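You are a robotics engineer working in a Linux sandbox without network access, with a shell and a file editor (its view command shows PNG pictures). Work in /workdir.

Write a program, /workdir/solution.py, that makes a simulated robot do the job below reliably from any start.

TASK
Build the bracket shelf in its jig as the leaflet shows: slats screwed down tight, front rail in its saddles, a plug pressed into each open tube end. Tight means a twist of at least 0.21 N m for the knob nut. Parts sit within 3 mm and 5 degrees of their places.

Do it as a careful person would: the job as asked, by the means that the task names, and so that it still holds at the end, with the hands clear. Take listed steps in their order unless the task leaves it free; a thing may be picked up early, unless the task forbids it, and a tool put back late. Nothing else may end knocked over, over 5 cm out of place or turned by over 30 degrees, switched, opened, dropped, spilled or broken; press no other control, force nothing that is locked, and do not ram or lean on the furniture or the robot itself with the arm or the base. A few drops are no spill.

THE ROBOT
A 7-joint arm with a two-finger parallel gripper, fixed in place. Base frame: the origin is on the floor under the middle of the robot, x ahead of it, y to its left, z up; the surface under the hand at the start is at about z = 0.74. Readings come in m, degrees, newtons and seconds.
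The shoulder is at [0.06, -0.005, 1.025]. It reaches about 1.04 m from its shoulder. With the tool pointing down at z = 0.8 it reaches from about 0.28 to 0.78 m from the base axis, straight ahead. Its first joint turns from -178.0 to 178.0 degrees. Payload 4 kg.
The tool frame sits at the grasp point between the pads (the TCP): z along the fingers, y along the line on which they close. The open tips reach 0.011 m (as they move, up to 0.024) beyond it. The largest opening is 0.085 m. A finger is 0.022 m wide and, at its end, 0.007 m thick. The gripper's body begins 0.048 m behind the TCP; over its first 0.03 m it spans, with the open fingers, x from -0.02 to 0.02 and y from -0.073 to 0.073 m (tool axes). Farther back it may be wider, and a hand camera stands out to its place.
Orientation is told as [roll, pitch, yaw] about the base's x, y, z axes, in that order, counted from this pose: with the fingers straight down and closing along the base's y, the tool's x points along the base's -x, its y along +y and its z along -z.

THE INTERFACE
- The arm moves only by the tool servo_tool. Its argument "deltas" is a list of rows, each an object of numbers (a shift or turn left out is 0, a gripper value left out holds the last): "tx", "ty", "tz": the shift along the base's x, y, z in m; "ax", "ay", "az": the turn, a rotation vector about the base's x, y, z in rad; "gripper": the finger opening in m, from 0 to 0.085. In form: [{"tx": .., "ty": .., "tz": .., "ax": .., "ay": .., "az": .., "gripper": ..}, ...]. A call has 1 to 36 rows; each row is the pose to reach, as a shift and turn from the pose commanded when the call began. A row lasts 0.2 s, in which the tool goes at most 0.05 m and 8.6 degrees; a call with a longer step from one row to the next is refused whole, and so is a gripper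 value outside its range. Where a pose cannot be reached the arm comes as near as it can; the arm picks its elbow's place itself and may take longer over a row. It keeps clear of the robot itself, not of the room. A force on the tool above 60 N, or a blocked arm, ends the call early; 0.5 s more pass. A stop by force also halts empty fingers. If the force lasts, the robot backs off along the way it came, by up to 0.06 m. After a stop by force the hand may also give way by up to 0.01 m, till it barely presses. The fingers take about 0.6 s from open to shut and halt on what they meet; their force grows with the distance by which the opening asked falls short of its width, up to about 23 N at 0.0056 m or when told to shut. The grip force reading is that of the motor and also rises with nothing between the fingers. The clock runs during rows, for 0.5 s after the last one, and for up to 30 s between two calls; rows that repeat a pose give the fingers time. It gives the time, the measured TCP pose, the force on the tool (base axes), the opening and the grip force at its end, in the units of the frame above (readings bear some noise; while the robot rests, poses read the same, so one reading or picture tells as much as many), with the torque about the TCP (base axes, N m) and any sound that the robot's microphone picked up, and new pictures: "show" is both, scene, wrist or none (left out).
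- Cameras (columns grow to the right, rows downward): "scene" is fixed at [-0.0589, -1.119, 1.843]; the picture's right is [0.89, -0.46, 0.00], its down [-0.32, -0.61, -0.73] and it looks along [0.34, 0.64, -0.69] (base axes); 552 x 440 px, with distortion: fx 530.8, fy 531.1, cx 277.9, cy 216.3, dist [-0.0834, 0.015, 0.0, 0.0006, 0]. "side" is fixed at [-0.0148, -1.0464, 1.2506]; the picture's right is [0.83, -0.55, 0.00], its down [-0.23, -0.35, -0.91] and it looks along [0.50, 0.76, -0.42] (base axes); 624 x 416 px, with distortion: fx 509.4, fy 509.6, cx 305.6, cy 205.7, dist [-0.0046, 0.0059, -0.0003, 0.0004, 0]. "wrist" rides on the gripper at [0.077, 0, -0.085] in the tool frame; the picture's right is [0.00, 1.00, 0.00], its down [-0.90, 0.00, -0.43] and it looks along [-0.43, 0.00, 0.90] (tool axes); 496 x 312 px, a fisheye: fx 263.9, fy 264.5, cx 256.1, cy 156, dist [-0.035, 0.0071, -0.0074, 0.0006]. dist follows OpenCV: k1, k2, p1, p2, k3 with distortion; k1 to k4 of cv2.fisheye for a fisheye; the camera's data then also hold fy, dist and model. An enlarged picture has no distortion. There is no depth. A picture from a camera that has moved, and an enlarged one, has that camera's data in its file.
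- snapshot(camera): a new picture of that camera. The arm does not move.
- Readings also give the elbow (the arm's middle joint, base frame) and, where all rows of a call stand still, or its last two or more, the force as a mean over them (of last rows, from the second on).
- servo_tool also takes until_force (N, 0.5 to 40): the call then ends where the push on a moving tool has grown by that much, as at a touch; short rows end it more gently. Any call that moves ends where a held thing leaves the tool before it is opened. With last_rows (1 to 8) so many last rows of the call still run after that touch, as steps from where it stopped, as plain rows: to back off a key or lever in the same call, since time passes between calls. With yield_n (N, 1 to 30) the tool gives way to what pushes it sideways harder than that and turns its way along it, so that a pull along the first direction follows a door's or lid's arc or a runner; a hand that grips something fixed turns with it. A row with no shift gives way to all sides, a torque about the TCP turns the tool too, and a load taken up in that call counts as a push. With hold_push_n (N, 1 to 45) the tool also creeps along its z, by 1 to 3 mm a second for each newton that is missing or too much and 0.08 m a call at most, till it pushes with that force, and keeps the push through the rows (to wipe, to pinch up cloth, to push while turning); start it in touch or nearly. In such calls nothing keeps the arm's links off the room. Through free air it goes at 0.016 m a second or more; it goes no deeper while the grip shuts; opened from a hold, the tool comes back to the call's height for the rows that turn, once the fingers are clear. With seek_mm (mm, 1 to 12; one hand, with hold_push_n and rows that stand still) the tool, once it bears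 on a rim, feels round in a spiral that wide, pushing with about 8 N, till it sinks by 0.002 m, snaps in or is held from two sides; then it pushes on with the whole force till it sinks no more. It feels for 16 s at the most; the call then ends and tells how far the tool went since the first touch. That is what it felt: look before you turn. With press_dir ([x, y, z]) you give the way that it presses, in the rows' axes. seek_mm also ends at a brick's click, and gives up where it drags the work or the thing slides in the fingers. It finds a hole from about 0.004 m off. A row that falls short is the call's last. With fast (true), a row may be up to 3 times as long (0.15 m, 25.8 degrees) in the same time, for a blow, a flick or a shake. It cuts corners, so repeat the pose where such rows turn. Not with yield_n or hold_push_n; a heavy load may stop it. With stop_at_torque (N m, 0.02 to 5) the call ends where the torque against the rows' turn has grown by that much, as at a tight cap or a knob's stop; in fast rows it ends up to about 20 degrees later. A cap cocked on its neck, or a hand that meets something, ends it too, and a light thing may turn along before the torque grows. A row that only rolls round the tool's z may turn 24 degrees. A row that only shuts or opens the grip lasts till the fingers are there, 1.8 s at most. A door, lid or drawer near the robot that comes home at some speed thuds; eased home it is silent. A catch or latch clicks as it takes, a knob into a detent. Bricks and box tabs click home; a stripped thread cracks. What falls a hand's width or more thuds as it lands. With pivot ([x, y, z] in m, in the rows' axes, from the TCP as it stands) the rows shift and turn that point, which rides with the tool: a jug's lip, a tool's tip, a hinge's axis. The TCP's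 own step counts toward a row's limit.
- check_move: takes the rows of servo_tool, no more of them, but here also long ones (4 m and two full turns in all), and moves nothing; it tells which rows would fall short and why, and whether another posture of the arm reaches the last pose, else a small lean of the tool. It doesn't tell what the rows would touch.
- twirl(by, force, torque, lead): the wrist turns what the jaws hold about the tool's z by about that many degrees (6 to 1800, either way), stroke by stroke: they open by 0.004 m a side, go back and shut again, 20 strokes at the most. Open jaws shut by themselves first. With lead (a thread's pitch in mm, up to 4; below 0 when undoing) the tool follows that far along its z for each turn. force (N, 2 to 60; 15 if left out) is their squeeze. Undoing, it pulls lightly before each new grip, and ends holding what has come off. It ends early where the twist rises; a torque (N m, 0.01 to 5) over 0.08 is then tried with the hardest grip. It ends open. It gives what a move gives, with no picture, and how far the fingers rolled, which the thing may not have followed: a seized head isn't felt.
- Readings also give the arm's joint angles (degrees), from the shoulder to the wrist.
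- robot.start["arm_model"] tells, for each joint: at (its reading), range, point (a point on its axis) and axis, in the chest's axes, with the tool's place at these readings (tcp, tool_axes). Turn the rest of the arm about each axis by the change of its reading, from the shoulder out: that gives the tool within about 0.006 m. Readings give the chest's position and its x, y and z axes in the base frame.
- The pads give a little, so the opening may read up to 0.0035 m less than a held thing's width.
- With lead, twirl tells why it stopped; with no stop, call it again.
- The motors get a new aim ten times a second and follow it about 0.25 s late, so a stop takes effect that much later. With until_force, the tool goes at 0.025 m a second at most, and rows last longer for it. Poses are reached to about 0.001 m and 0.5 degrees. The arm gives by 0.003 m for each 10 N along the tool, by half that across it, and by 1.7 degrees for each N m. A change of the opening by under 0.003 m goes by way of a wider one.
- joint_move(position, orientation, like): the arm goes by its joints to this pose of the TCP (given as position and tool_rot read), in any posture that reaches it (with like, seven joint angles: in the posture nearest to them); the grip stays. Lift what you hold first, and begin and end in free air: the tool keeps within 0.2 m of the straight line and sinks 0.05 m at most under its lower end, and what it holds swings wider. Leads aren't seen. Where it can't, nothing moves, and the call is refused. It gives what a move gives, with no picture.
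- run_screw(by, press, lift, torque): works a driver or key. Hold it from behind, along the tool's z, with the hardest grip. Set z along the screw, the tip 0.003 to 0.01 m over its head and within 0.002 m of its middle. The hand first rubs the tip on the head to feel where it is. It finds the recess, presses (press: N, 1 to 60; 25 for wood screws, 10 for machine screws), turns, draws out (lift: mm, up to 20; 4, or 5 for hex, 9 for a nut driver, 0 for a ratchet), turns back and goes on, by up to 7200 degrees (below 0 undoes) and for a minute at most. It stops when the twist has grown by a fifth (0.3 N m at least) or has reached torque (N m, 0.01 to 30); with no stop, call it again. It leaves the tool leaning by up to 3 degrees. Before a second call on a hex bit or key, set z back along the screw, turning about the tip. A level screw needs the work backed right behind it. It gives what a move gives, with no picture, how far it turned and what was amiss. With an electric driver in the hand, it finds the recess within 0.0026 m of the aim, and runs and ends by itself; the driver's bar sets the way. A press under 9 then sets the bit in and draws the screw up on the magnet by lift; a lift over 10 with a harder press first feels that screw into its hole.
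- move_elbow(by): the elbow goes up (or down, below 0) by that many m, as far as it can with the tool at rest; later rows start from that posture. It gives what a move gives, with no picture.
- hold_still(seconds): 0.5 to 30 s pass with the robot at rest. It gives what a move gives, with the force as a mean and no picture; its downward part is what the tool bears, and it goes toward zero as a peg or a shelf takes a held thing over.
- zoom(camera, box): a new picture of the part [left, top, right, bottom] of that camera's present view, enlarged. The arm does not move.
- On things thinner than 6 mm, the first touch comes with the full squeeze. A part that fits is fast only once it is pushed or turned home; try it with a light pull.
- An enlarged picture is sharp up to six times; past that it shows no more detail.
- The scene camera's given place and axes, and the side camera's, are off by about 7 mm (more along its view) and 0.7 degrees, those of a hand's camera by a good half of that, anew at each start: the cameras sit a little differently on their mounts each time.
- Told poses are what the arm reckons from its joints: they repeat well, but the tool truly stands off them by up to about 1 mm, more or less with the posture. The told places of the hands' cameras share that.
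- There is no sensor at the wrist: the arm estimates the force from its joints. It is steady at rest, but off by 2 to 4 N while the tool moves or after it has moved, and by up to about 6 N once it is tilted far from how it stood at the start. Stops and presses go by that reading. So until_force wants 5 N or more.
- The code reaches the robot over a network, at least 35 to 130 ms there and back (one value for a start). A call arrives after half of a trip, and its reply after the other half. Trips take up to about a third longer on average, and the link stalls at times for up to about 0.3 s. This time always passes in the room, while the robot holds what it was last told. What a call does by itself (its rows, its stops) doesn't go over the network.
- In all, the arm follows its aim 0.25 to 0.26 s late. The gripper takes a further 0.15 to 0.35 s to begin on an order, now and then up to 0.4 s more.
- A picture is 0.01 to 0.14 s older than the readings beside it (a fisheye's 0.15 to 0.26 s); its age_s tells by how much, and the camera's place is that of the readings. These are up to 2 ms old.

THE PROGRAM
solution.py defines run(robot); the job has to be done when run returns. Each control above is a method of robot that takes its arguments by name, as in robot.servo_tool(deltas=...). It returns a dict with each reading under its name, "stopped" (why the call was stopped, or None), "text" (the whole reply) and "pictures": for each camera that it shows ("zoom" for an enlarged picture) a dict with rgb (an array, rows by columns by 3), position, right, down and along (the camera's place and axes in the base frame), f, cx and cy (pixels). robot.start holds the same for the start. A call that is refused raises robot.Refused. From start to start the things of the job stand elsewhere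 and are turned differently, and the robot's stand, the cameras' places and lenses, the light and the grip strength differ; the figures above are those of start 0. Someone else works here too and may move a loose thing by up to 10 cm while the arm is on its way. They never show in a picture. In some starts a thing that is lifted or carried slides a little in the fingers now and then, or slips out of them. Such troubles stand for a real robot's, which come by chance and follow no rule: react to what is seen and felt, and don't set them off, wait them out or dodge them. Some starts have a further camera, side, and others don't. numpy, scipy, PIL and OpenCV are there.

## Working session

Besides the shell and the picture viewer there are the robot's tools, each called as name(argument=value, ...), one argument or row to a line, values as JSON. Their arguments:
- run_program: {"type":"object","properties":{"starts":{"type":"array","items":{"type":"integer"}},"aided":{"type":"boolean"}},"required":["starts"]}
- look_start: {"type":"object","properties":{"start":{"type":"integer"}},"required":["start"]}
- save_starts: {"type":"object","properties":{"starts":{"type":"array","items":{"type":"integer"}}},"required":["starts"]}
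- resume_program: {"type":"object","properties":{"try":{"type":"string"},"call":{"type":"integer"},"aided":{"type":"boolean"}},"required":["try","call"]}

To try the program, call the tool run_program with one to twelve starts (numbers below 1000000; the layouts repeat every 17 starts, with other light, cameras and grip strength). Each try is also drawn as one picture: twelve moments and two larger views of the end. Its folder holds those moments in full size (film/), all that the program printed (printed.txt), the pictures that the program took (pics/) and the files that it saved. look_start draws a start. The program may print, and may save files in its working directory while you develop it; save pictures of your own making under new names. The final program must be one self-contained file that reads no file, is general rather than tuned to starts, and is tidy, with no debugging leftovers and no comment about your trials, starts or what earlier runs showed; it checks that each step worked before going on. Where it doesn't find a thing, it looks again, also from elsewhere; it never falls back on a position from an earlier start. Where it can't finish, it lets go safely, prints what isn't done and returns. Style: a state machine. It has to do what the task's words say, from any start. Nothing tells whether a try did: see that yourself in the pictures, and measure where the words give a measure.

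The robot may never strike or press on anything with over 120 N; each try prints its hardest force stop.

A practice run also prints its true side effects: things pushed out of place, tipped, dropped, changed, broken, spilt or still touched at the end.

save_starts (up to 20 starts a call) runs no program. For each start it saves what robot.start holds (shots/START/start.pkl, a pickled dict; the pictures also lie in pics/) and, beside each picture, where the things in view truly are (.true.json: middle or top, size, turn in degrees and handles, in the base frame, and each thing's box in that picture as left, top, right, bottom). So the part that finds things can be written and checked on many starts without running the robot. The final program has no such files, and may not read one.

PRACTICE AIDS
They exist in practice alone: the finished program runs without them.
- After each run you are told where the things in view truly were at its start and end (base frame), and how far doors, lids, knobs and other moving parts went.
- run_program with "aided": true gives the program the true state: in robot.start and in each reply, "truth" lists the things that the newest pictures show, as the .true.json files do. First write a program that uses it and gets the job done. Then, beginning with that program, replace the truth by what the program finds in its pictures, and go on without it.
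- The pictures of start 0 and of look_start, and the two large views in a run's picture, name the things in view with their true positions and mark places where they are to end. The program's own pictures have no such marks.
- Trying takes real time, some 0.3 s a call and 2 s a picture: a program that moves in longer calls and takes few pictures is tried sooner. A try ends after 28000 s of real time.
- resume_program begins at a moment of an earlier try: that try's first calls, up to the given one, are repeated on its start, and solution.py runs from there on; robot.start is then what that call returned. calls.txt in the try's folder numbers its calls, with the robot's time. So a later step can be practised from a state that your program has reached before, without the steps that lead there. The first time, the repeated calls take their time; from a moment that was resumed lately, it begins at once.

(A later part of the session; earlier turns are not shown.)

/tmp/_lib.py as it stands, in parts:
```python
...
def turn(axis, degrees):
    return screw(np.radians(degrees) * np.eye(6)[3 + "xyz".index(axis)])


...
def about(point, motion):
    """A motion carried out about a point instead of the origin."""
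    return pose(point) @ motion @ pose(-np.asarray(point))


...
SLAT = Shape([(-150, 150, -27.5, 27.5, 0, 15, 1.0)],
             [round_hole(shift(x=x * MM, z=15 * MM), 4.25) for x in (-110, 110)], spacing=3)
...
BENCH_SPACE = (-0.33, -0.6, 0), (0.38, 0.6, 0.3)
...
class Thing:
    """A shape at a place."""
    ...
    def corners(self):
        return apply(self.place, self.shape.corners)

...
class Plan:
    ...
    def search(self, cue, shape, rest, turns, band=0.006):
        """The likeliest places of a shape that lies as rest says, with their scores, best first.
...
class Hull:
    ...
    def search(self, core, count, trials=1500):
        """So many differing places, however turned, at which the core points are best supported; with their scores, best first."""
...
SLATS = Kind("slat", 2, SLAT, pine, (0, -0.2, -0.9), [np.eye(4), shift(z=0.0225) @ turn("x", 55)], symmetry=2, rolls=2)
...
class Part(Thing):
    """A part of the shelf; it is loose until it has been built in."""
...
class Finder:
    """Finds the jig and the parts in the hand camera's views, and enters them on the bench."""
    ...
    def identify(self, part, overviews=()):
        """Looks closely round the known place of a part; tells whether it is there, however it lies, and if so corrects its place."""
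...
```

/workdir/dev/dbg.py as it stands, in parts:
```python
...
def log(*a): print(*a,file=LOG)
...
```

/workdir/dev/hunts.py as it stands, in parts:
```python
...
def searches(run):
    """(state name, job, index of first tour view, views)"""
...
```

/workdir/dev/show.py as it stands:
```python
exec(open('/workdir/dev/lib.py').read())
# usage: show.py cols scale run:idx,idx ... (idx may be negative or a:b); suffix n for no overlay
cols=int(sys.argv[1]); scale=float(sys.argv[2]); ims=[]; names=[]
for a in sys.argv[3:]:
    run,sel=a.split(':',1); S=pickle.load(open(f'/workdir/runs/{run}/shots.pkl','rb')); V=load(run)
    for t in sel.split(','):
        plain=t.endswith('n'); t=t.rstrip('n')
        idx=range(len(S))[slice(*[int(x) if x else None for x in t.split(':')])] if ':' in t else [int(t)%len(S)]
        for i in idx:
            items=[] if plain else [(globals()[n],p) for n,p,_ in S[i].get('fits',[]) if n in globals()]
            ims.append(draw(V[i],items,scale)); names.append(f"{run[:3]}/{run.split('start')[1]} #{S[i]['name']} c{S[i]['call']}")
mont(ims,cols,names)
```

View /workdir/pics/m.png

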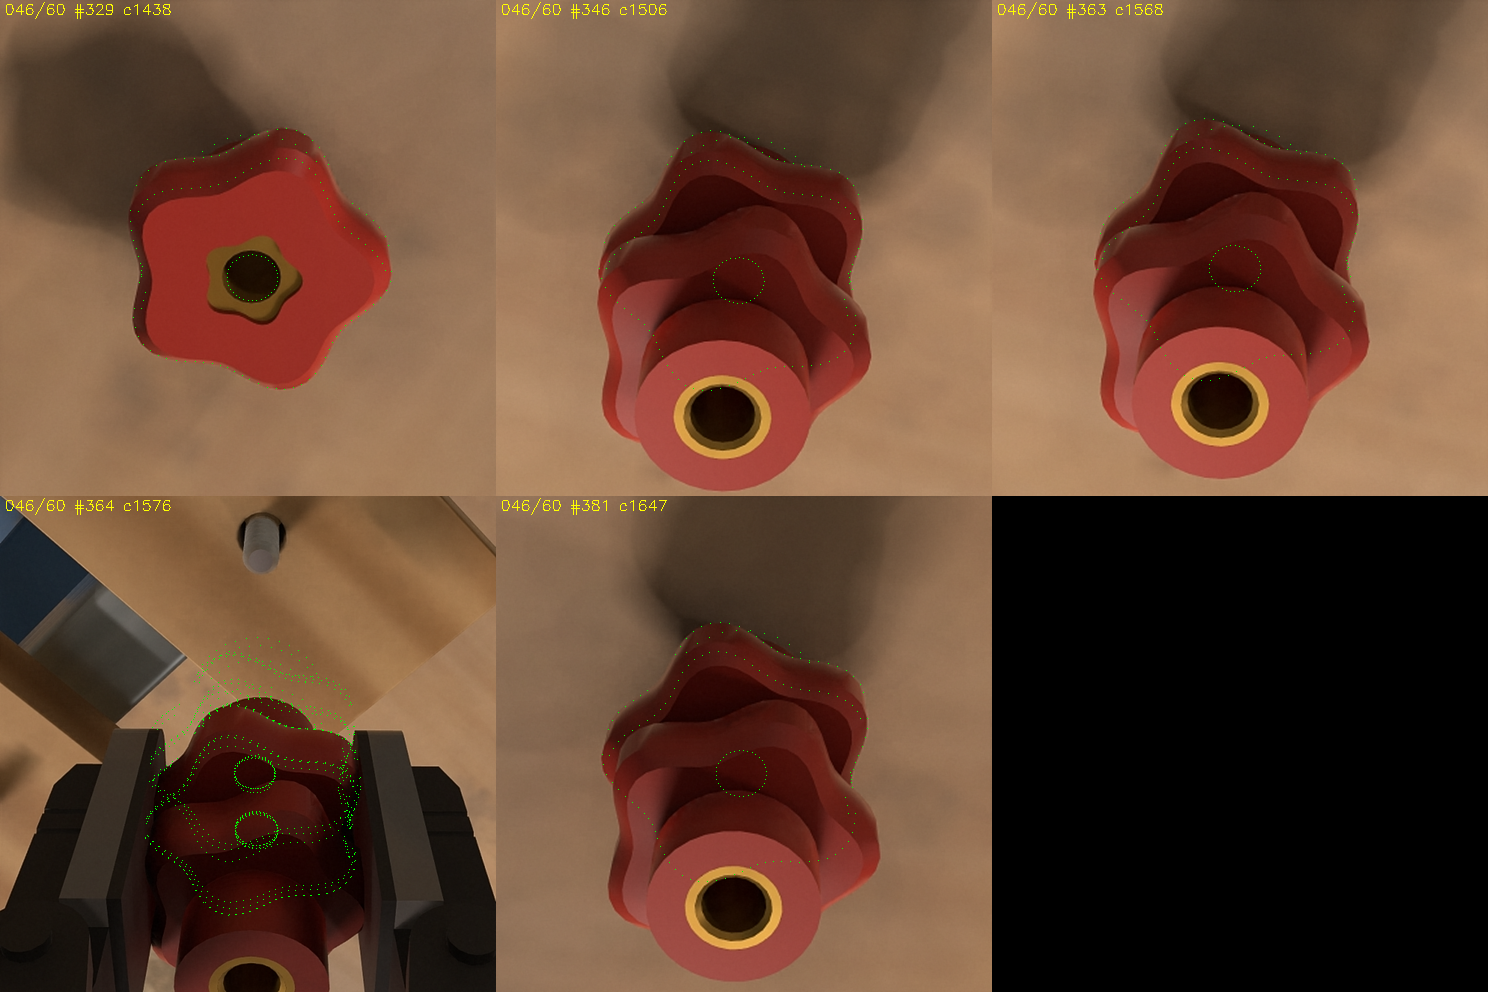

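```bash
cd /workdir; python3 dev/show.py 3 1.0 046_start59:150,151,152,153,170,171,172,173,190; grep -n -A22 "STATE r723" runs/046_start59/log.txt | cut -c1-200 | head -5; grep -n "IDENTIFY\|RECOVER\|fit SLAT\|share slat" runs/046_start59/log.txt | tail -40 | cut -c1-200
```

```text
795:STATE r723 call 723 t 1222.8
796-  [724] servo 1  t=1224.0 p=[299.0 -384.0 1030.6] F=[-0.2 1.4 -0.5] w=16.0 
797-  [725] servo 3  t=1225.2 p=[299.3 -383.8 1070.4] F=[-0.1 -0.1 -0.8] w=16.0 
798-  [727] servo 1  t=1226.8 p=[299.0 -384.0 1070.4] F=[0.2 0.1 -0.2] w=84.8 
799-  [728] joint   t=1229.7 p=[274.9 -350.0 1064.3] F=[0.4 1.5 -0.6] w=84.8 
97:  share slat 3 0.96
98:  share slat 3 0.99
119:  IDENTIFY knob True from [ 169. -592.  755.] to [ 169. -589.  756.] up [-0.79 -0.57  0.24] shots 26 29
167:  IDENTIFY bracket True from [ 623. -526.  754.] to [ 623. -526.  753.] up [-0. -1.  0.] shots 31 34
243:== RECOVER
287:  share slat 3 0.97
288:  share slat 3 0.99
308:  IDENTIFY bracket True from [ 496. -579.  758.] to [ 493. -582.  753.] up [ 0. -1. -0.] shots 56 59
334:  IDENTIFY bracket True from [ 764. -328.  754.] to [ 766. -328.  753.] up [-0. -1. -0.] shots 60 62
484:== RECOVER
530:  share slat 3 0.99
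531:  share slat 3 0.99
557:  IDENTIFY plug True from [ 244. -250.  752.] to [ 238. -248.  753.] up [-1.   -0.01  0.02] shots 92 95
588:  IDENTIFY plug True from [  32. -438.  754.] to [  32. -439.  752.] up [-0.02 -0.98  0.2 ] shots 96 99
639:== RECOVER
695:  share slat 3 0.99
696:  share slat 3 0.99
716:  IDENTIFY plug True from [ 701. -172.  754.] to [ 697. -173.  756.] up [-1.   -0.05  0.04] shots 123 126
755:  fit SLAT [-0.73 -0.43  0.1  -0.    0.    0.06] 0.87
756:  share slat 1 0.54
765:  fit SLAT [ 0.52  0.07 -0.23  0.04 -0.2   0.22] 0.98
767:  fit SLAT [-0.12  0.18  0.    0.12  0.06 -0.03] 0.99
774:  fit SLAT [-0.06  1.1   1.05  0.02  0.04 -0.04] 0.91
783:  fit SLAT [-0.33 -0.82  0.01 -0.    0.    0.12] 0.89
784:  share slat 1 0.53
794:== RECOVER
853:  share slat 3 0.99
854:  IDENTIFY slat True from [ 328. -336.  940.] to [ 320. -328.  945.] up [-0.04 -0.78  0.62] shots 150 153
863:  fit SLAT [-0.29  0.48 -0.75 -0.29  1.44  0.42] 0.5
864:  share slat 1 1.0
867:== RECOVER
929:  share slat 3 0.99
930:  IDENTIFY slat True from [ 319. -328.  945.] to [ 336. -325.  950.] up [-0.03 -0.73  0.68] shots 170 173
939:  fit SLAT [ 0.04  0.84 -1.12 -0.5  -0.46 -0.73] 0.38
940:  share slat 1 1.0
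943:== RECOVER
995:  share slat 3 0.66
1002:  fit SLAT [ 0.16  0.11 -0.09  0.02 -0.11  0.49] 0.55
1003:  share slat 1 0.94
1007:== RECOVER
```

View /workdir/pics/m.png

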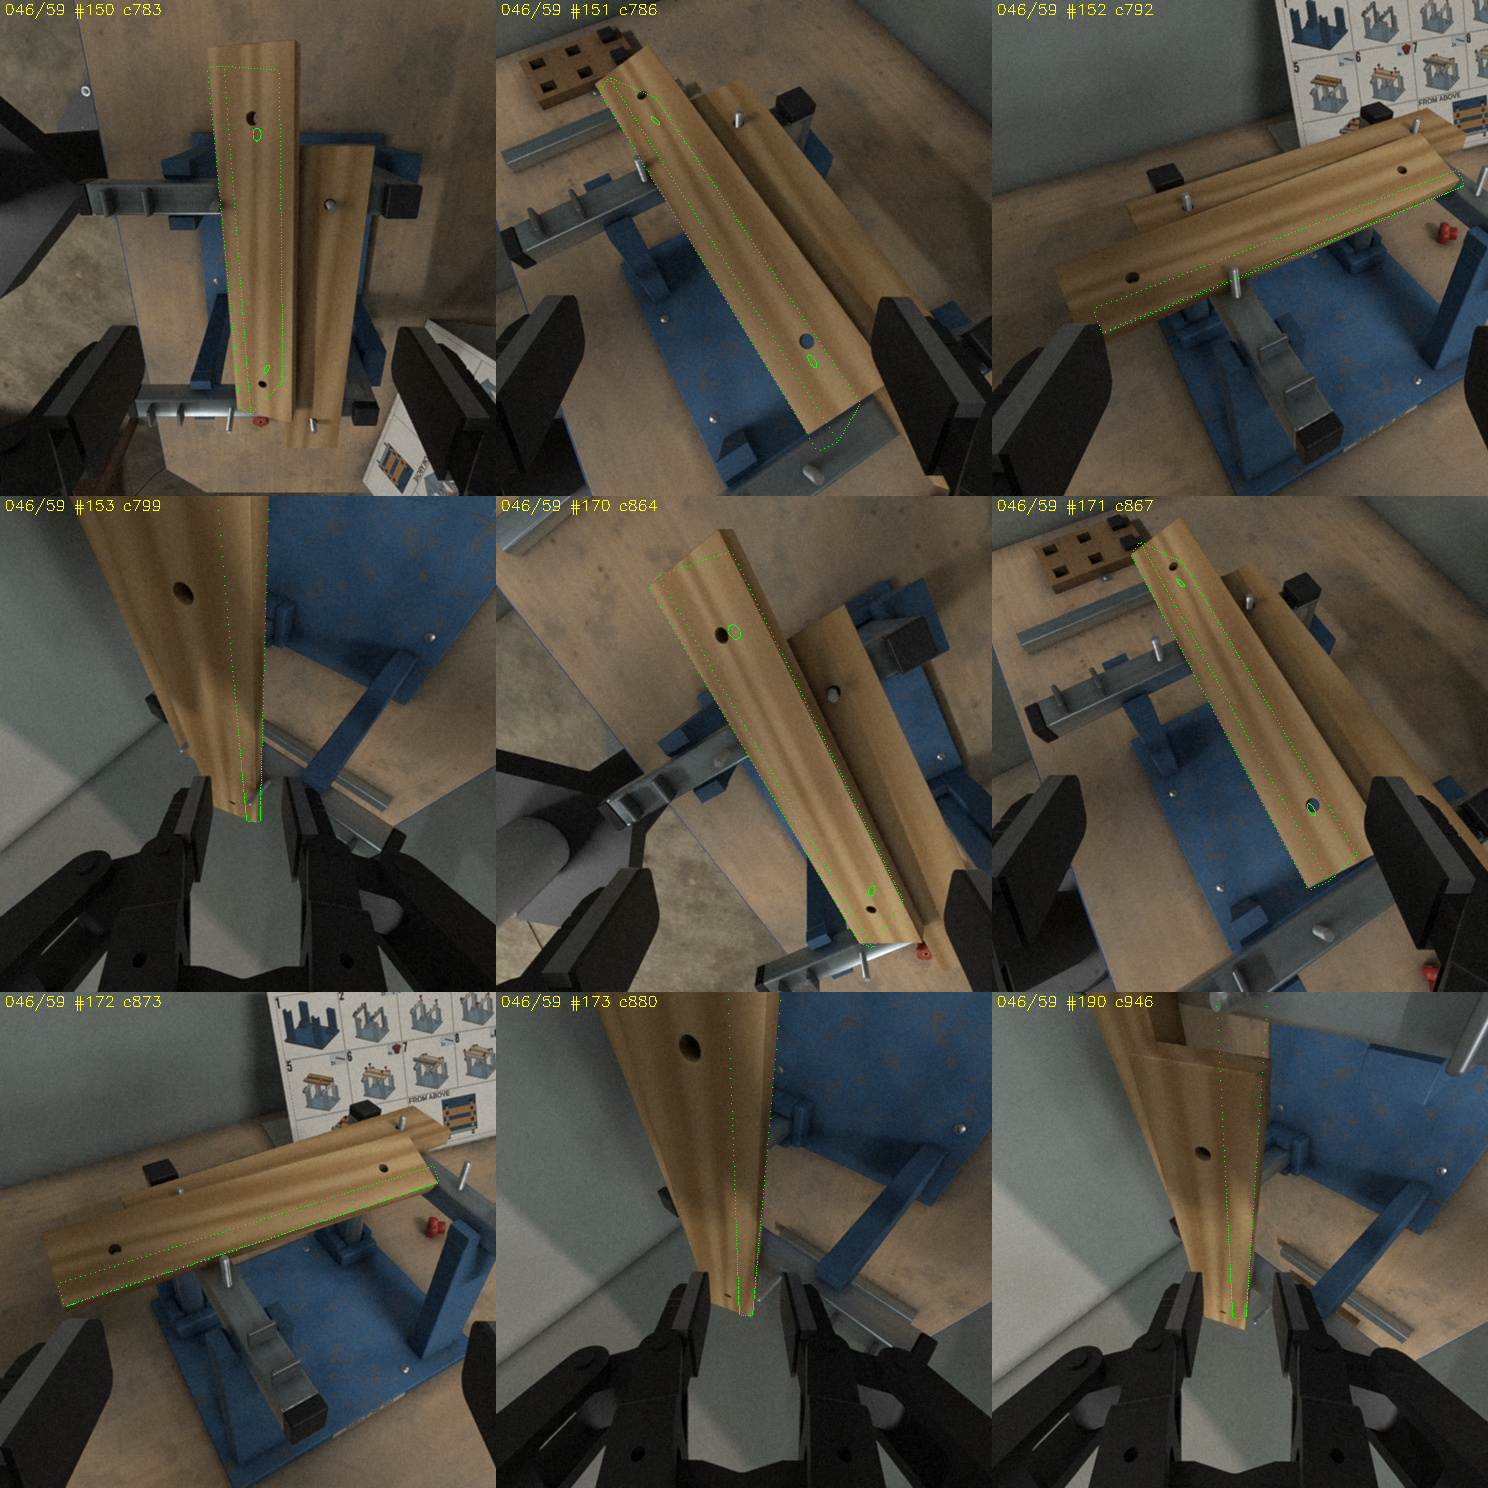

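```bash
cd /workdir; cat dev/idents.py dev/lib.py; cat src/a_geometry.py; sed -n 1,178p src/b_shapes.py
```

```text
import sys; ARGS=sys.argv[1:]; __name__='m'
exec(open('/workdir/dev/hunts.py').read())
ims=[]; names=[]
_share=Finder.colour_share; LAST={}
def _s(self,part,views):
    LAST['share']=r=_share(self,part,views); return r
Finder.colour_share=_s
for run in ARGS:
    out,V=searches(run)
    ids=[(m[1],m[2]=='True',np.array(m[3].split(),float)*MM,int(m[4]),int(m[5])) for m in re.finditer(r'IDENTIFY (\w+) (\w+) from \[(.*?)\] .*?shots (\d+) (\d+)',open(f'/workdir/runs/{run}/log.txt').read())]
    seen=[]
    for k,(n,job,a,views) in enumerate(out):
        b,f=job.bench,job.finder; nxt=out[k+1][2] if k+1<len(out) else 9999
        b.parts=[p for p in b.parts if not p.loose or f.confirm(p,views)]
        for kind in filter(b.missing,LAID_OUT):
            hull=f.hull(Part(kind,np.eye(4)),views,*BENCH_SPACE,0.007)
            for _ in range(b.missing(kind)):
                s,place=hull.search(kind.core,1)[0]; p=Part(kind,place); hull.clear(p)
                rec=[i for i in ids if i[0]==kind.name and a<i[3]<nxt and norm(i[2]-p.middle)<(0.02 if kind.small else 0.08) and i[4]-i[3]>1]
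                if not rec or s<0.05: continue
                _,ok,_,s0,s1=rec[0]; b.close_ups=lambda part:V[s0:s1]; b.parts.append(p); t=time.time(); LAST['share']=-1
                r=f.identify(p,views); ag=fit_edges(V[s0:s1],p.shape,p.place,(0.1,)*6,(1.5,),f.tone(p),b.things(p,b.top))[1]
                print(run,n,kind.name,'was',ok,'now',r,f'agree {ag:.2f} share {LAST["share"]:.2f}','shots',s0,s1,(p.middle*1000).round(),'up',p.place[2,:3].round(2),f'{time.time()-t:.0f}s',flush=True)
                if not (ok and r):
                    for v in V[s0:s1]:
                        im=draw(v,[(p.shape,p.place)]); ims.append(cv2.resize(im,(400,int(400*im.shape[0]/im.shape[1])),interpolation=cv2.INTER_AREA)); names.append(f'{n} {r}')
                if not r: b.parts.remove(p)
if ims: mont(ims,3,names,out=f'/workdir/pics/id_{ARGS[0]}.png')
import glob, pickle, json, time, sys
src = "".join(open(f).read() for f in sorted(glob.glob('/workdir/src/[a-z]_*.py')))
open('/tmp/_lib.py','w').write(src)
exec(compile(src, '/tmp/_lib.py', 'exec'))
np.set_printoptions(precision=4, suppress=True, linewidth=170)
sys.path.insert(0,'/workdir/dev')
from mont import mont
def start(k): return pickle.load(open(f'/workdir/shots/{k}/start.pkl','rb'))
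def truth(k):
    seen=[]
    for f in glob.glob(f'/workdir/shots/{k}/pics/*.true.json'):
        for t in json.load(open(f))['things']:
            if not any(s['name']==t['name'] and s['centre']==t['centre'] for s in seen): seen.append(t)
    return seen
def xyh(T): return np.r_[T[:3,3]*1000, heading(T)].round(2)
def six(T): return np.r_[T[:3,3]*1000, np.degrees(Rotation.from_matrix(T[:3,:3]).as_rotvec())].round(2)
def draw(view, items, scale=1, things=()):
    im=np.ascontiguousarray(view.picture['rgb'])
    if scale!=1: im=cv2.resize(im,None,fx=scale,fy=scale,interpolation=cv2.INTER_CUBIC)
    else: im=im.copy()
    for shape,place in items:
        m=Match(view,shape,place,0.001,np.zeros(3),things)
        if m.count:
            for u in ((view.pixels(apply(place,m.points))+0.5)*scale-0.5).round().astype(int):
                if 0<=u[0]<im.shape[1] and 0<=u[1]<im.shape[0]: im[u[1],u[0]]=(0,255,0)
    return im
def load(run, mount=None):
    S=pickle.load(open(f'/workdir/runs/{run}/shots.pkl','rb')); V=[]
    for s in S:
        if 'tool' in s:
            cam=s['camera'] if mount is None else s['camera']@inv(s['mount'])@mount
            v=View(s['picture'],cam,Thing(hand_shape(s['opening']+0.002),s['tool'])); v.tool=s['tool']; v.opening=s['opening']
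        else: v=View(s['picture'],s['camera'])
        v.name=s['name']; V.append(v)
    return V
def coarse(run):
    l=[l for l in open(f'/workdir/runs/{run}/printed.txt') if l.startswith('coarse')][0]
    a=[float(x) for x in l.split('[')[1].split(']')[0].split()]
    return shift(*np.array(a[:3])*MM)@turn('z',a[3])
def edge_report(items, shape, reach=2.5, tone=np.zeros(3), least=8):
    """items: (view, place). Prints per straight edge the median outward miss in mm."""
    groups={}
    for vi,(view,place) in enumerate(items):
        m=Match(view,shape,place,reach*MM,tone,())
        if m.count<5: continue
        from scipy.spatial import cKDTree
        e=shape.edges[m.index]
        d=norm(view.camera[:3,3]-apply(place,m.points),axis=1)
        miss=-m.misses(place)/view.focal[0]*d*1000
        for row,x,c,imp in zip(e,miss,m.clear,m.importance):
            if c<0.8 or imp<0.9: continue
            ax=np.abs(np.cross(row[3:6],row[6:9]))
            key=tuple('-' if ax[i]>0.99 else f'{row[i]*1000:.1f}' for i in range(3)) if ax.max()>0.99 and np.abs(row[3:9]).sum()<2.01 else ('round',f'{row[0]*100:.0f}' if abs(row[0])>0.03 else '',f'{row[2]*1000:.0f}')
            groups.setdefault(key+('hole' if row[10] else '',),{}).setdefault(vi,[]).append(x)
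    for k,g in sorted(groups.items()):
        if sum(map(len,g.values()))>=least: print(' '.join(f'{x:>7}' for x in k),' '.join(f'{vi}:{np.median(v):+.2f}' for vi,v in g.items() if len(v)>1))
def state(run,name):
    class R:
        start={}
    class U(pickle.Unpickler):
        def persistent_load(s,k): return R if k=='ROBOT' else globals()[k]
    return U(open(f'/workdir/runs/{run}/state_{name}.pkl','rb')).load()[0]
"""Builds the bracket shelf in its jig, in the order that the leaflet shows.

The hand camera finds the jig and the parts by fitting their shapes to its pictures. Every
grasp and journey is planned against those shapes, and every step is checked by touch and by
sight before the state machine at the end of this file goes on to the next.
"""
import contextlib
import enum
import itertools

import cv2
import numpy as np
from scipy.ndimage import map_coordinates
from scipy.spatial.transform import Rotation

MM = 0.001
UP = np.array([0, 0, 1.0])
inv = np.linalg.inv
norm = np.linalg.norm


class Setback(Exception):
    """A step did not go as it should; the message says what was seen or felt."""


class Refusal(Setback):
    """The robot refused a call, and nothing moved."""


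# ---------------------------------------------------------------- poses (4 x 4 matrices)

def pose(position=(0, 0, 0), rotation=np.eye(3)):
    result = np.eye(4)
    result[:3, :3], result[:3, 3] = rotation, position
    return result


def shift(x=0.0, y=0.0, z=0.0):
    return pose((x, y, z))


def screw(motion):
    """The pose given by a shift and a rotation vector."""
    return pose(motion[:3], cv2.Rodrigues(np.array(motion[3:], float))[0])


def turn(axis, degrees):
    return screw(np.radians(degrees) * np.eye(6)[3 + "xyz".index(axis)])


def apply(frame, points):
    return np.asarray(points) @ frame[:3, :3].T + frame[:3, 3]


def rotation_between(start, end):
    return Rotation.from_matrix(end[:3, :3] @ start[:3, :3].T).as_rotvec()


def apart(first, second):
    """The distance and the angle in degrees between two poses."""
    return norm(first[:3, 3] - second[:3, 3]), np.degrees(norm(rotation_between(first, second)))


def between(start, end, step, degrees):
    """Evenly spaced poses on the straight way from start (left out) to end."""
    distance, angle = apart(start, end)
    count = max(1, int(np.ceil(max(distance / step, angle / degrees))))
    way, swing = end[:3, 3] - start[:3, 3], rotation_between(start, end)
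    return [pose(start[:3, 3] + share * way, cv2.Rodrigues(share * swing)[0] @ start[:3, :3])
            for share in np.arange(1, count + 1) / count]


def raised(frame, height):
    return shift(z=height) @ frame


def spun(frame, count):
    """A frame in each of so many even turns about its z."""
    return [frame @ turn("z", 360 * k / count) for k in range(count)]


def heading(frame):
    return np.degrees(np.arctan2(frame[1, 0], frame[0, 0]))


def about(point, motion):
    """A motion carried out about a point instead of the origin."""
    return pose(point) @ motion @ pose(-np.asarray(point))


# ---------------------------------------------------------------- shapes (given in mm)

class Shape:
    """A solid made of boxes, with samples along the edges that a picture can show.

    A box is (x0, x1, y0, y1, z0, z1, edge radius); bars are rounded only along their length.
    An edge sample holds a point, the normals of the two faces that meet there, their rounding,
    and whether it is the rim of a dark hole.
    """

    def __init__(self, boxes, rims=(), spacing=2.0, box_edges=True, bars=False):
        self.boxes = np.array(boxes, float) * MM
        edges = [self._box_edges(spacing * MM, bars)] if box_edges else []
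        self.edges, self.corners = np.vstack(edges + list(rims)), self.points(10)

    def _box_edges(self, spacing, bars):
        found = []
        for box, axis, (s1, s2) in itertools.product(self.boxes, range(3), itertools.product((-1, 1), repeat=2)):
            limits, radius = box[:6].reshape(3, 2), box[6]
            a1, a2 = (axis + 1) % 3, (axis + 2) % 3
            low, high = limits[axis]
            margin = min(radius + MM, 0.3 * (high - low))
            rows = np.zeros((max(2, int((high - low) / spacing)), 11))
            rows[:, axis] = np.linspace(low + margin, high - margin, len(rows))
            rows[:, a1], rows[:, a2] = limits[a1, int(s1 > 0)], limits[a2, int(s2 > 0)]
            rows[:, 3 + a1], rows[:, 6 + a2] = s1, s2
            rows[:, 9] = 0 if bars and axis != np.ptp(limits, axis=1).argmax() else radius
            found.append(rows)
        rows = np.vstack(found)
        point, n1, n2 = rows[:, :3], 0.2 * MM * rows[:, 3:6], 0.2 * MM * rows[:, 6:9]
        covered = [self.distance(point + nudge) < 0 for nudge in (n1 - n2, n2 - n1, n1 + n2)]
        return rows[~np.any(covered, axis=0)]

    def distance(self, points):
        """How far points (in the shape's frame) are outside it."""
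        nearest, coordinates = np.inf, np.moveaxis(points, -1, 0).copy()
        for box in self.boxes:
            x, y, z = (np.maximum(low - along, along - high) for along, low, high in zip(coordinates, box[0:6:2], box[1:6:2]))
            outside = np.sqrt(sum(np.maximum(out, 0) ** 2 for out in (x, y, z)))
            nearest = np.minimum(nearest, outside + np.minimum(np.maximum(np.maximum(x, y), z), 0))
        return nearest

    def hides(self, points, eye):
        """Whether the shape stands between each of the points and the eye."""
        way = (eye - points + 1e-12)[:, None]
        low = (self.boxes[:, 0:6:2] - points[:, None]) / way
        high = (self.boxes[:, 1:6:2] - points[:, None]) / way
        enter, leave = np.minimum(low, high).max(axis=2), np.maximum(low, high).min(axis=2)
        return ((enter < leave) & (leave > 0) & (enter < 1)).any(axis=1)

    def pieces(self, spacing):
        """For each box, points that fill it out to its corners."""
        grids = [np.meshgrid(*[np.linspace(low, high, int((high - low) / spacing) + 2)
                               for low, high in box[:6].reshape(3, 2)]) for box in self.boxes]
        return [np.reshape(grid, (3, -1)).T for grid in grids]

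    def points(self, spacing):
        return np.vstack(self.pieces(spacing))

    def core(self, depth):
        """About a hundred points that lie that deep under its edges."""
        edges = self.edges[self.edges[:, 10] == 0]
        edges = edges[::len(edges) // 100 + 1]
        return edges[:, :3] - (depth + 0.3 * edges[:, 9:10]) * (edges[:, 3:6] + edges[:, 6:9])


def rim(face, outline, normals, radius=0.0, hole=True):
    """Edge samples along an outline (mm) in the xy plane of face, whose z is the surface normal."""
    count = len(outline)
    flat = np.zeros((count, 1))
    return np.c_[apply(face, np.c_[outline * MM, flat]), np.tile(face[:3, 2], (count, 1)),
                 np.c_[normals, flat] @ face[:3, :3].T, flat + radius * MM, flat + hole]


CIRCLE = np.c_[np.cos(np.radians(np.arange(0, 360, 10))), np.sin(np.radians(np.arange(0, 360, 10)))]


def round_hole(face, radius):
    return rim(face, radius * CIRCLE, -CIRCLE)


def round_end(face, radius, rounding=0.0):
    return rim(face, radius * CIRCLE, CIRCLE, rounding, hole=False)


def square_hole(face, half):
    sides = np.repeat([[1, 0], [0, 1], [-1, 0], [0, -1]], 17, axis=0)
    along = np.tile(np.linspace(2 - half, half - 2, 17), 4)[:, None]
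    return rim(face, half * sides + along * sides[:, ::-1], -sides)


def mirrored(box):
    """A box and its mirror image in the xz plane."""
    return [box, (*box[:2], -box[3], -box[2], *box[4:])]


def star_rims():
    """The upper and lower edge of a knob's five-lobed head."""
    angles = np.radians(np.arange(0, 360, 4))
    outline = (14.4 + 1.6 * np.cos(5 * angles))[:, None] * np.c_[np.cos(angles), np.sin(angles)]
    along = np.roll(outline, -1, axis=0) - np.roll(outline, 1, axis=0)
    normals = np.c_[along[:, 1], -along[:, 0]] / norm(along, axis=1)[:, None]
    return [rim(face, outline, normals, 2.8, hole=False)
            for face in (shift(z=21 * MM), shift(z=11 * MM) @ turn("x", 180))]


# The jig's frame is on the bench top, midway between its sockets; x points away from the robot.
JIG = Shape([(-200, 45, -150, 150, 0, 12, 1.5)] + [box for half in (
    (-182, -160.5, 82, 138, 12, 187, 1.5), (-182, -160.5, 82, 97, 187, 202, 1.5),
    (-182, -160.5, 123, 138, 187, 202, 1.5), (13, 39.5, 82, 138, 12, 152, 1.5),
    (-28.3, -13.5, 82, 138, 12, 34, 2), (-13.5, 13, 82, 97, 12, 34, 2),
    (-13.5, 13, 123, 138, 12, 34, 2)) for box in mirrored(half)], spacing=5)

# A bracket's frame is under the foot of its upright; its arm points along -x.
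STUDS_X, SADDLE_X, ARM_TOP = (-55 * MM, -138 * MM), -203.5 * MM, 200 * MM
UPRIGHT_END = shift(z=ARM_TOP)
ARM_END = shift(x=-237.5 * MM, z=187.5 * MM) @ turn("y", -90)
BRACKET = Shape([(-12.5, 12.5, -12.5, 12.5, 0, 200, 1.5), (-237.5, -12.5, -12.5, 12.5, 175, 200, 1.5),
                 (-58, -52, -3, 3, 200, 228, 2.9), (-141, -135, -3, 3, 200, 228, 2.9),
                 (-189, -185, -10, 10, 200, 213, 0.3), (-222, -218, -10, 10, 200, 213, 0.3)],
                [square_hole(UPRIGHT_END, 10.5), square_hole(ARM_END, 10.5)], bars=True)
STUD = Shape([(-3, 3, -3, 3, 0, 27, 2.9)], [round_end(shift(z=27 * MM), 3), round_end(shift(z=28 * MM), 2)], spacing=0.8, bars=True)

# Slat and rail lie along x with their frame under their middle.
SLAT = Shape([(-150, 150, -27.5, 27.5, 0, 15, 1.0)],
             [round_hole(shift(x=x * MM, z=15 * MM), 4.25) for x in (-110, 110)], spacing=3)
RAIL_ENDS = [shift(x=side * 139 * MM, z=12.5 * MM) @ turn("y", side * 90) for side in (1, -1)]
RAIL = Shape([(-139, 139, -12.5, 12.5, 0, 25, 1.5)], [square_hole(end, 10.5) for end in RAIL_ENDS], bars=True)

# A plug's frame is under its cap, where the tube's end comes to lie; a knob's is under its hub.
PLUG = Shape([(-12.2, 12.2, -12.2, 12.2, 0, 10.9, 1.4), (-8.6, 8.6, -8.6, 8.6, -14, 0, 1)]
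             + [(-half, half, -half, half, z - 1.4, z, 0.3) for half, z in ((10.2, -3.2), (10.2, -7), (9.4, -10.9))], spacing=1.2)
KNOB = Shape([(-11, 11, -11, 11, 11, 20, 0), (-7, 7, -7, 7, 0.5, 11, 0)],
             star_rims() + [round_hole(shift(z=20.3 * MM), 2.9), round_end(turn("x", 180), 10, 1)], box_edges=False)

# In the jig's frame: the bench with the walls at its left and back, and the free bench top.
BENCH = Shape([(-320, 380, -600, 600, -50, 0, 0)], spacing=500)
WALLS = Shape([(-900, 500, 600, 700, -500, 900, 0), (380, 500, -900, 700, -500, 900, 0)], spacing=500)
BENCH_TILES = Shape([(x, x + 138, y, y + 148, -1, 0, 0) for x in range(-316, 300, 138) for y in range(-592, 500, 148)], spacing=500)
BENCH_AREA = (-0.315, 0.30, -0.595, 0.595)
BENCH_SPACE = (-0.33, -0.6, 0), (0.38, 0.6, 0.3)

# The leaflet's board leans back from its lower edge, on a folded stand.
LEAFLET = Shape([(0, 4, -210, 210, 0, 297, 0)], spacing=10)
LEAFLET_LEAN = turn("y", 28)
LEAFLET_STAND = Shape([(0, 195, -210, 210, 0, 2, 0), (40, 195, -210, 210, 0, 75, 0), (80, 160, -210, 210, 75, 150, 0)], spacing=500)
LEAFLET_FOOT = Shape([(0, 40, -210, 210, 0, 1, 0)], spacing=500)

# The piece of the holder round one plug, and the dark pocket that the plug leaves in it.
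PEDESTAL = Shape([(-30, 30, -30, 30, -21, 0, 0)], spacing=500)
POCKET = Shape([(-10, 10, -10, 10, -1, 0, 0)], spacing=500)

# The room that is kept clear while the bench is looked over.
UNSEEN = Shape([(-320, 390, -600, 600, 0, 250, 0)], spacing=500)


class Thing:
    """A shape at a place."""

    def __init__(self, shape, place):
        self.shape, self.place = shape, place

    @property
    def corners(self):
        return apply(self.place, self.shape.corners)

    @property
    def middle(self):
        return (self.corners.min(axis=0) + self.corners.max(axis=0)) / 2

    def distance(self, points):
        return self.shape.distance(apply(inv(self.place), points))

    def hides(self, points, eye):
        local = inv(self.place)
        return self.shape.hides(apply(local, points), apply(local, eye))
```

```bash
cd /workdir; cat dev/hunts.py | head -40; cat > /tmp/s1.py <<'EOF'
import sys; __name__='m'
exec(open('/workdir/dev/hunts.py').read())
run='046_start59'
out,V=searches(run)
print([(n,a) for n,_,a,_ in out])
for name,s0 in (('r723',150),('r801',170)):
    n,job,a,views=[o for o in out if o[0]==name][0]
    b,f=job.bench,job.finder
    b.parts=[p for p in b.parts if not (p.loose and p.kind is SLATS)]
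    kind=SLATS
    hull=f.hull(Part(kind,np.eye(4)),views,*BENCH_SPACE,0.007)
    s,place=hull.search(kind.core,1)[0]; p=Part(kind,place); b.parts.append(p)
    print('hunt',s,(p.middle*1000).round(),p.place[2,:3].round(2))
    b.close_ups=lambda part:V[s0:s0+3]
    _fit=Finder.fit
    def ff(self,part,vs,guesses,doubt,reaches,others):
        t=time.time(); r=_fit(self,part,vs,guesses,doubt,reaches,others)
        for g,(pl,ag) in zip(guesses,r): print('   ',g[2,:3].round(2),pl[2,:3].round(2),(Thing(SLAT,pl).middle*1000).round(),round(ag,2))
        print('  time',time.time()-t)
        best=max(r,key=lambda x:x[1])[0]
        t=time.time()
        for c in SLAT.corners[SLAT.corners[:,0]>0]:
            rr=_fit(self,part,vs,[best@about(c,turn('x',a)) for a in range(20,360,20)],doubt,reaches,others)
            print('  roll',c,np.round([x[1] for x in rr],2))
        print('  time',time.time()-t)
        return r
    Finder.fit=ff
    print(f.identify(p,views)); Finder.fit=_fit
EOF
python3 /tmp/s1.py
```

```text
exec(open('/workdir/dev/lib.py').read())
import os,re
def searches(run):
    """(state name, job, index of first tour view, views)"""
    S=pickle.load(open(f'/workdir/runs/{run}/shots.pkl','rb')); V=load(run); out=[]
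    names=sorted((os.path.basename(f)[6:-4] for f in glob.glob(f'/workdir/runs/{run}/state_r*.pkl')),key=lambda n:int(n[1:]))
    for n in names:
        idx=[i for i,s in enumerate(S) if s['call']>int(n[1:]) and 'tool' in s and s['picture'].get('model')=='fisheye' and s['opening']>0.08]
        if not idx: continue
        a=idx[0]; c=a
        while c in idx: c+=1
        if c-a<10: continue
        job=state(run,n); b=job.bench
        if not any(t.shape is LEAFLET_STAND for t in b.fixtures):
            b.fixtures+=[Thing(LEAFLET_STAND,t.place@inv(LEAFLET_LEAN)) for t in b.fixtures if t.shape is LEAFLET]
        out.append((n,job,a,V[a:c]))
    return out,V
if __name__=='__main__':
  for run in sys.argv[1:]:
    out,V=searches(run)
    for n,job,a,views in out:
        b,f=job.bench,job.finder; J=inv(b.jig.place); t=time.time()
        lost=[p for p in b.parts if p.loose and not f.confirm(p,views)]
        b.parts=[p for p in b.parts if p not in lost]
        print(run,n,'shots',a,a+len(views),'unconfirmed',[p.kind.name for p in lost],'held',job.arm.held and job.arm.held.kind.name)
        for kind in filter(b.missing,LAID_OUT):
            hull=f.hull(Part(kind,np.eye(4)),views,*BENCH_SPACE,0.007); row=[]
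            for _ in range(4):
                s,place=hull.search(kind.core,1)[0]; p=Part(kind,place); hull.clear(p)
                row.append(f'{s:.2f}@{(p.middle*1000).round().astype(int).tolist()}')
            print('   ',kind.name,b.missing(kind),' '.join(row).replace(', ',','),f'{time.time()-t:.0f}s',flush=True)
[('r44', 11), ('r215', 41), ('r423', 77), ('r574', 108), ('r723', 135), ('r801', 155), ('r882', 175)]
hunt 0.6520893493550428 [ 328. -335.  941.] [-0.05 -0.97  0.25]
    [-0.12 -0.83  0.54] [-0.13 -0.88  0.45] [ 329. -331.  938.] 0.29
    [-0.11  0.91 -0.41] [-0.11  0.92 -0.37] [ 328. -334.  939.] 0.25
    [0.14 0.79 0.59] [0.15 0.79 0.59] [ 330. -330.  932.] 0.22
    [-0.11 -0.93  0.36] [-0.12 -0.93  0.34] [ 330. -334.  939.] 0.3
    [0.13 0.93 0.34] [0.15 0.93 0.35] [ 332. -335.  935.] 0.28
    [-0.1  -0.72  0.69] [-0.1  -0.58  0.81] [ 324. -331.  944.] 0.27
    [-0.07  0.69 -0.72] [ 0.    0.51 -0.86] [ 328. -324.  951.] 0.4
    [-0.08 -0.98  0.19] [ 0.02 -0.95  0.32] [ 335. -341.  934.] 0.26
    [-0.18  0.78 -0.6 ] [-0.16  0.77 -0.62] [ 329. -338.  924.] 0.32
    [ 0.19 -0.85 -0.49] [ 0.15 -0.88 -0.45] [ 332. -333.  933.] 0.3
    [-0.07  0.97 -0.24] [-0.11  0.94 -0.33] [ 328. -335.  940.] 0.27
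    [-0.08 -0.59  0.8 ] [-0.01 -0.47  0.88] [ 327. -327.  951.] 0.29
  time 2.2435388565063477
  roll [ 0.15   -0.0275  0.    ] [0.35 0.37 0.36 0.24 0.2  0.42 0.39 0.21 0.22 0.19 0.29 0.26 0.22 0.22 0.34 0.35 0.52]
  roll [ 0.15   -0.0275  0.015 ] [0.35 0.28 0.27 0.27 0.27 0.21 0.3  0.3  0.28 0.27 0.33 0.29 0.3  0.41 0.32 0.35 0.25]
  roll [0.15   0.0275 0.    ] [0.94 0.94 0.94 0.62 0.38 0.55 0.34 0.25 0.27 0.22 0.21 0.22 0.35 0.43 0.37 0.28 0.5 ]
  roll [0.15   0.0275 0.015 ] [0.94 0.94 0.56 0.29 0.33 0.37 0.33 0.33 0.28 0.27 0.26 0.27 0.2  0.23 0.27 0.32 0.51]
  time 11.017887115478516
True
hunt 0.6297737820214784 [ 332. -330.  947.] [-0.03 -0.88  0.47]
    [ 0.03 -0.85 -0.53] [ 0.03 -0.73 -0.68] [ 337. -324.  950.] 0.58
    [-0.02 -0.84  0.54] [-0.02 -0.8   0.6 ] [ 336. -324.  948.] 0.44
    [-0.03  0.88 -0.47] [-0.02  0.8  -0.6 ] [ 336. -323.  948.] 0.56
    [-0.1  -0.92  0.37] [-0.06 -0.91  0.4 ] [ 336. -340.  944.] 0.27
    [0.03 0.85 0.53] [0.03 0.73 0.68] [ 337. -324.  950.] 0.49
    [-0.11  0.94 -0.33] [-0.05  0.93 -0.37] [ 336. -339.  944.] 0.26
    [ 0.01 -0.94 -0.34] [ 0.02 -0.8  -0.6 ] [ 336. -323.  948.] 0.56
    [-0.06  0.76 -0.64] [-0.03  0.73 -0.68] [ 337. -324.  950.] 0.58
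    [ 0.03  1.   -0.  ] [0.01 0.99 0.12] [ 346. -335.  952.] 0.3
    [0.09 0.91 0.41] [0.11 0.9  0.43] [ 336. -340.  941.] 0.29
    [-0.   -1.   -0.01] [ 0.02 -0.99  0.11] [ 344. -333.  953.] 0.28
    [ 0.04 -0.99  0.1 ] [ 0.03 -0.99  0.15] [ 347. -335.  961.] 0.49
  time 2.2500154972076416
  roll [ 0.15   -0.0275  0.    ] [0.31 0.33 0.33 0.4  0.39 0.21 0.24 0.38 0.22 0.26 0.21 0.17 0.24 0.23 0.22 0.49 0.3 ]
  roll [ 0.15   -0.0275  0.015 ] [0.31 0.34 0.42 0.37 0.27 0.31 0.41 0.31 0.28 0.2  0.22 0.3  0.33 0.33 0.34 0.49 0.29]
  roll [0.15   0.0275 0.    ] [0.65 0.59 0.32 0.43 0.39 0.4  0.42 0.37 0.26 0.34 0.25 0.3  0.22 0.23 0.17 0.31 0.43]
  roll [0.15   0.0275 0.015 ] [0.64 0.96 0.96 0.61 0.53 0.36 0.33 0.3  0.35 0.37 0.38 0.34 0.34 0.23 0.29 0.36 0.56]
  time 11.32992434501648
True
```

```bash
cd /workdir; cat > /tmp/st.py <<'EOF'
import glob,re,collections,numpy as np
D=collections.defaultdict(list)
for f in sorted(glob.glob('/workdir/runs/0[34]*/log.txt')):
    run=f.split('/')[-2]
    if int(run[:3])<36: continue
    L=open(f).read().split('\n')
    for i,l in enumerate(L):
        m=re.match(r'\s+share (\w+) 1 ([\d.]+)',l)
        if m and 'fit' in L[i-1]:
            ag=float(L[i-1].split()[-1]); bad=any('RECOVER' in x for x in L[i:i+7])
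            D[m[1]].append((ag,float(m[2]),bad,run,i))
for k,v in D.items():
    g=np.array([x[:2] for x in v if not x[2]])
    print(k,len(g),'agree pct',np.percentile(g[:,0],[0,2,5,25,50]).round(2),'share',np.percentile(g[:,1],[0,2,5,25,50]).round(2))
    print('   low good',[x[:2]+x[3:] for x in sorted(v) if not x[2]][:6])
    print('   low share',[x[:2]+x[3:] for x in sorted(v,key=lambda x:x[1]) if not x[2]][:5])
    print('   bad',[x[:2]+x[3:] for x in sorted(v) if x[2]][:14])
EOF
python3 /tmp/st.py
```

```text
knob 77 agree pct [0.35 0.61 0.71 0.76 0.8 ] share [0.89 0.94 0.94 0.96 0.96]
   low good [(0.35, 0.96, '046_start60', 1606), (0.6, 1.0, '044_start53', 1012), (0.61, 0.94, '046_start61', 1305), (0.69, 0.97, '044_start58', 132), (0.71, 0.89, '046_start62', 856), (0.71, 0.96, '040_start14', 42)]
   low share [(0.71, 0.89, '046_start62', 856), (0.82, 0.94, '040_start13', 450), (0.84, 0.94, '040_start13', 474), (0.81, 0.94, '040_start13', 498), (0.77, 0.94, '040_start13', 521)]
   bad [(0.76, 0.96, '046_start60', 60)]
bracket 72 agree pct [0.51 0.55 0.59 0.74 0.82] share [0.78 0.8  0.81 0.86 0.94]
   low good [(0.51, 0.9, '043_start53', 169), (0.54, 0.86, '046_start59', 314), (0.56, 0.78, '046_start60', 264), (0.58, 0.94, '046_start59', 341), (0.59, 0.91, '046_start59', 173), (0.64, 0.93, '040_start14', 125)]
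   low share [(0.56, 0.78, '046_start60', 264), (0.93, 0.8, '044_start58', 423), (0.92, 0.8, '044_start58', 454), (0.92, 0.8, '044_start58', 517), (0.71, 0.81, '040_start8', 151)]
   bad [(0.4, 0.41, '044_start55', 246), (0.41, 0.41, '044_start55', 110), (0.41, 0.42, '044_start55', 178), (0.61, 0.85, '044_start57', 173), (0.62, 0.83, '044_start57', 315), (0.77, 0.94, '043_start53', 487), (0.81, 0.92, '044_start55', 42), (0.91, 1.0, '044_start58', 190)]
plug 121 agree pct [0.41 0.47 0.48 0.56 0.61] share [0.52 0.83 0.85 0.96 1.  ]
   low good [(0.41, 0.98, '046_start60', 2272), (0.45, 1.0, '040_start14', 202), (0.47, 0.96, '040_start8', 225), (0.47, 1.0, '046_start59', 428), (0.48, 0.92, '040_start14', 171), (0.48, 0.92, '040_start8', 200)]
   low share [(0.49, 0.52, '040_start13', 190), (0.55, 0.83, '040_start14', 647), (0.52, 0.83, '040_start14', 728), (0.57, 0.83, '040_start14', 808), (0.57, 0.84, '040_start13', 878)]
   bad [(0.4, 0.72, '046_start60', 684), (0.47, 1.0, '046_start60', 2042), (0.64, 1.0, '046_start60', 595), (0.65, 0.3, '040_start13', 645), (0.66, 0.3, '040_start13', 585)]
slat 27 agree pct [0.84 0.86 0.87 0.9  0.95] share [0.53 0.53 0.53 0.56 0.67]
   low good [(0.84, 0.53, '040_start14', 330), (0.87, 0.54, '046_start59', 755), (0.88, 0.53, '040_start14', 357), (0.88, 0.59, '040_start8', 349), (0.89, 0.53, '046_start59', 783), (0.89, 0.58, '046_start61', 749)]
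   low share [(0.84, 0.53, '040_start14', 330), (0.88, 0.53, '040_start14', 357), (0.89, 0.53, '046_start59', 783), (0.87, 0.54, '046_start59', 755), (0.95, 0.55, '046_start62', 556)]
   bad [(0.38, 1.0, '046_start59', 939), (0.5, 1.0, '046_start59', 863), (0.55, 0.94, '046_start59', 1002), (0.81, 0.69, '044_start53', 686), (0.92, 0.45, '043_start54', 464)]
rail 13 agree pct [0.65 0.69 0.74 0.91 0.98] share [1. 1. 1. 1. 1.]
   low good [(0.65, 1.0, '044_start53', 1436), (0.8, 1.0, '046_start61', 1511), (0.84, 1.0, '040_start13', 544), (0.91, 1.0, '040_start14', 515), (0.91, 1.0, '043_start52', 499), (0.93, 1.0, '044_start53', 1330)]
   low share [(0.84, 1.0, '040_start13', 544), (0.91, 1.0, '040_start14', 515), (0.98, 1.0, '040_start8', 531), (0.91, 1.0, '043_start52', 499), (0.98, 1.0, '043_start52', 526)]
   bad [(0.99, 1.0, '046_start61', 1361)]
```

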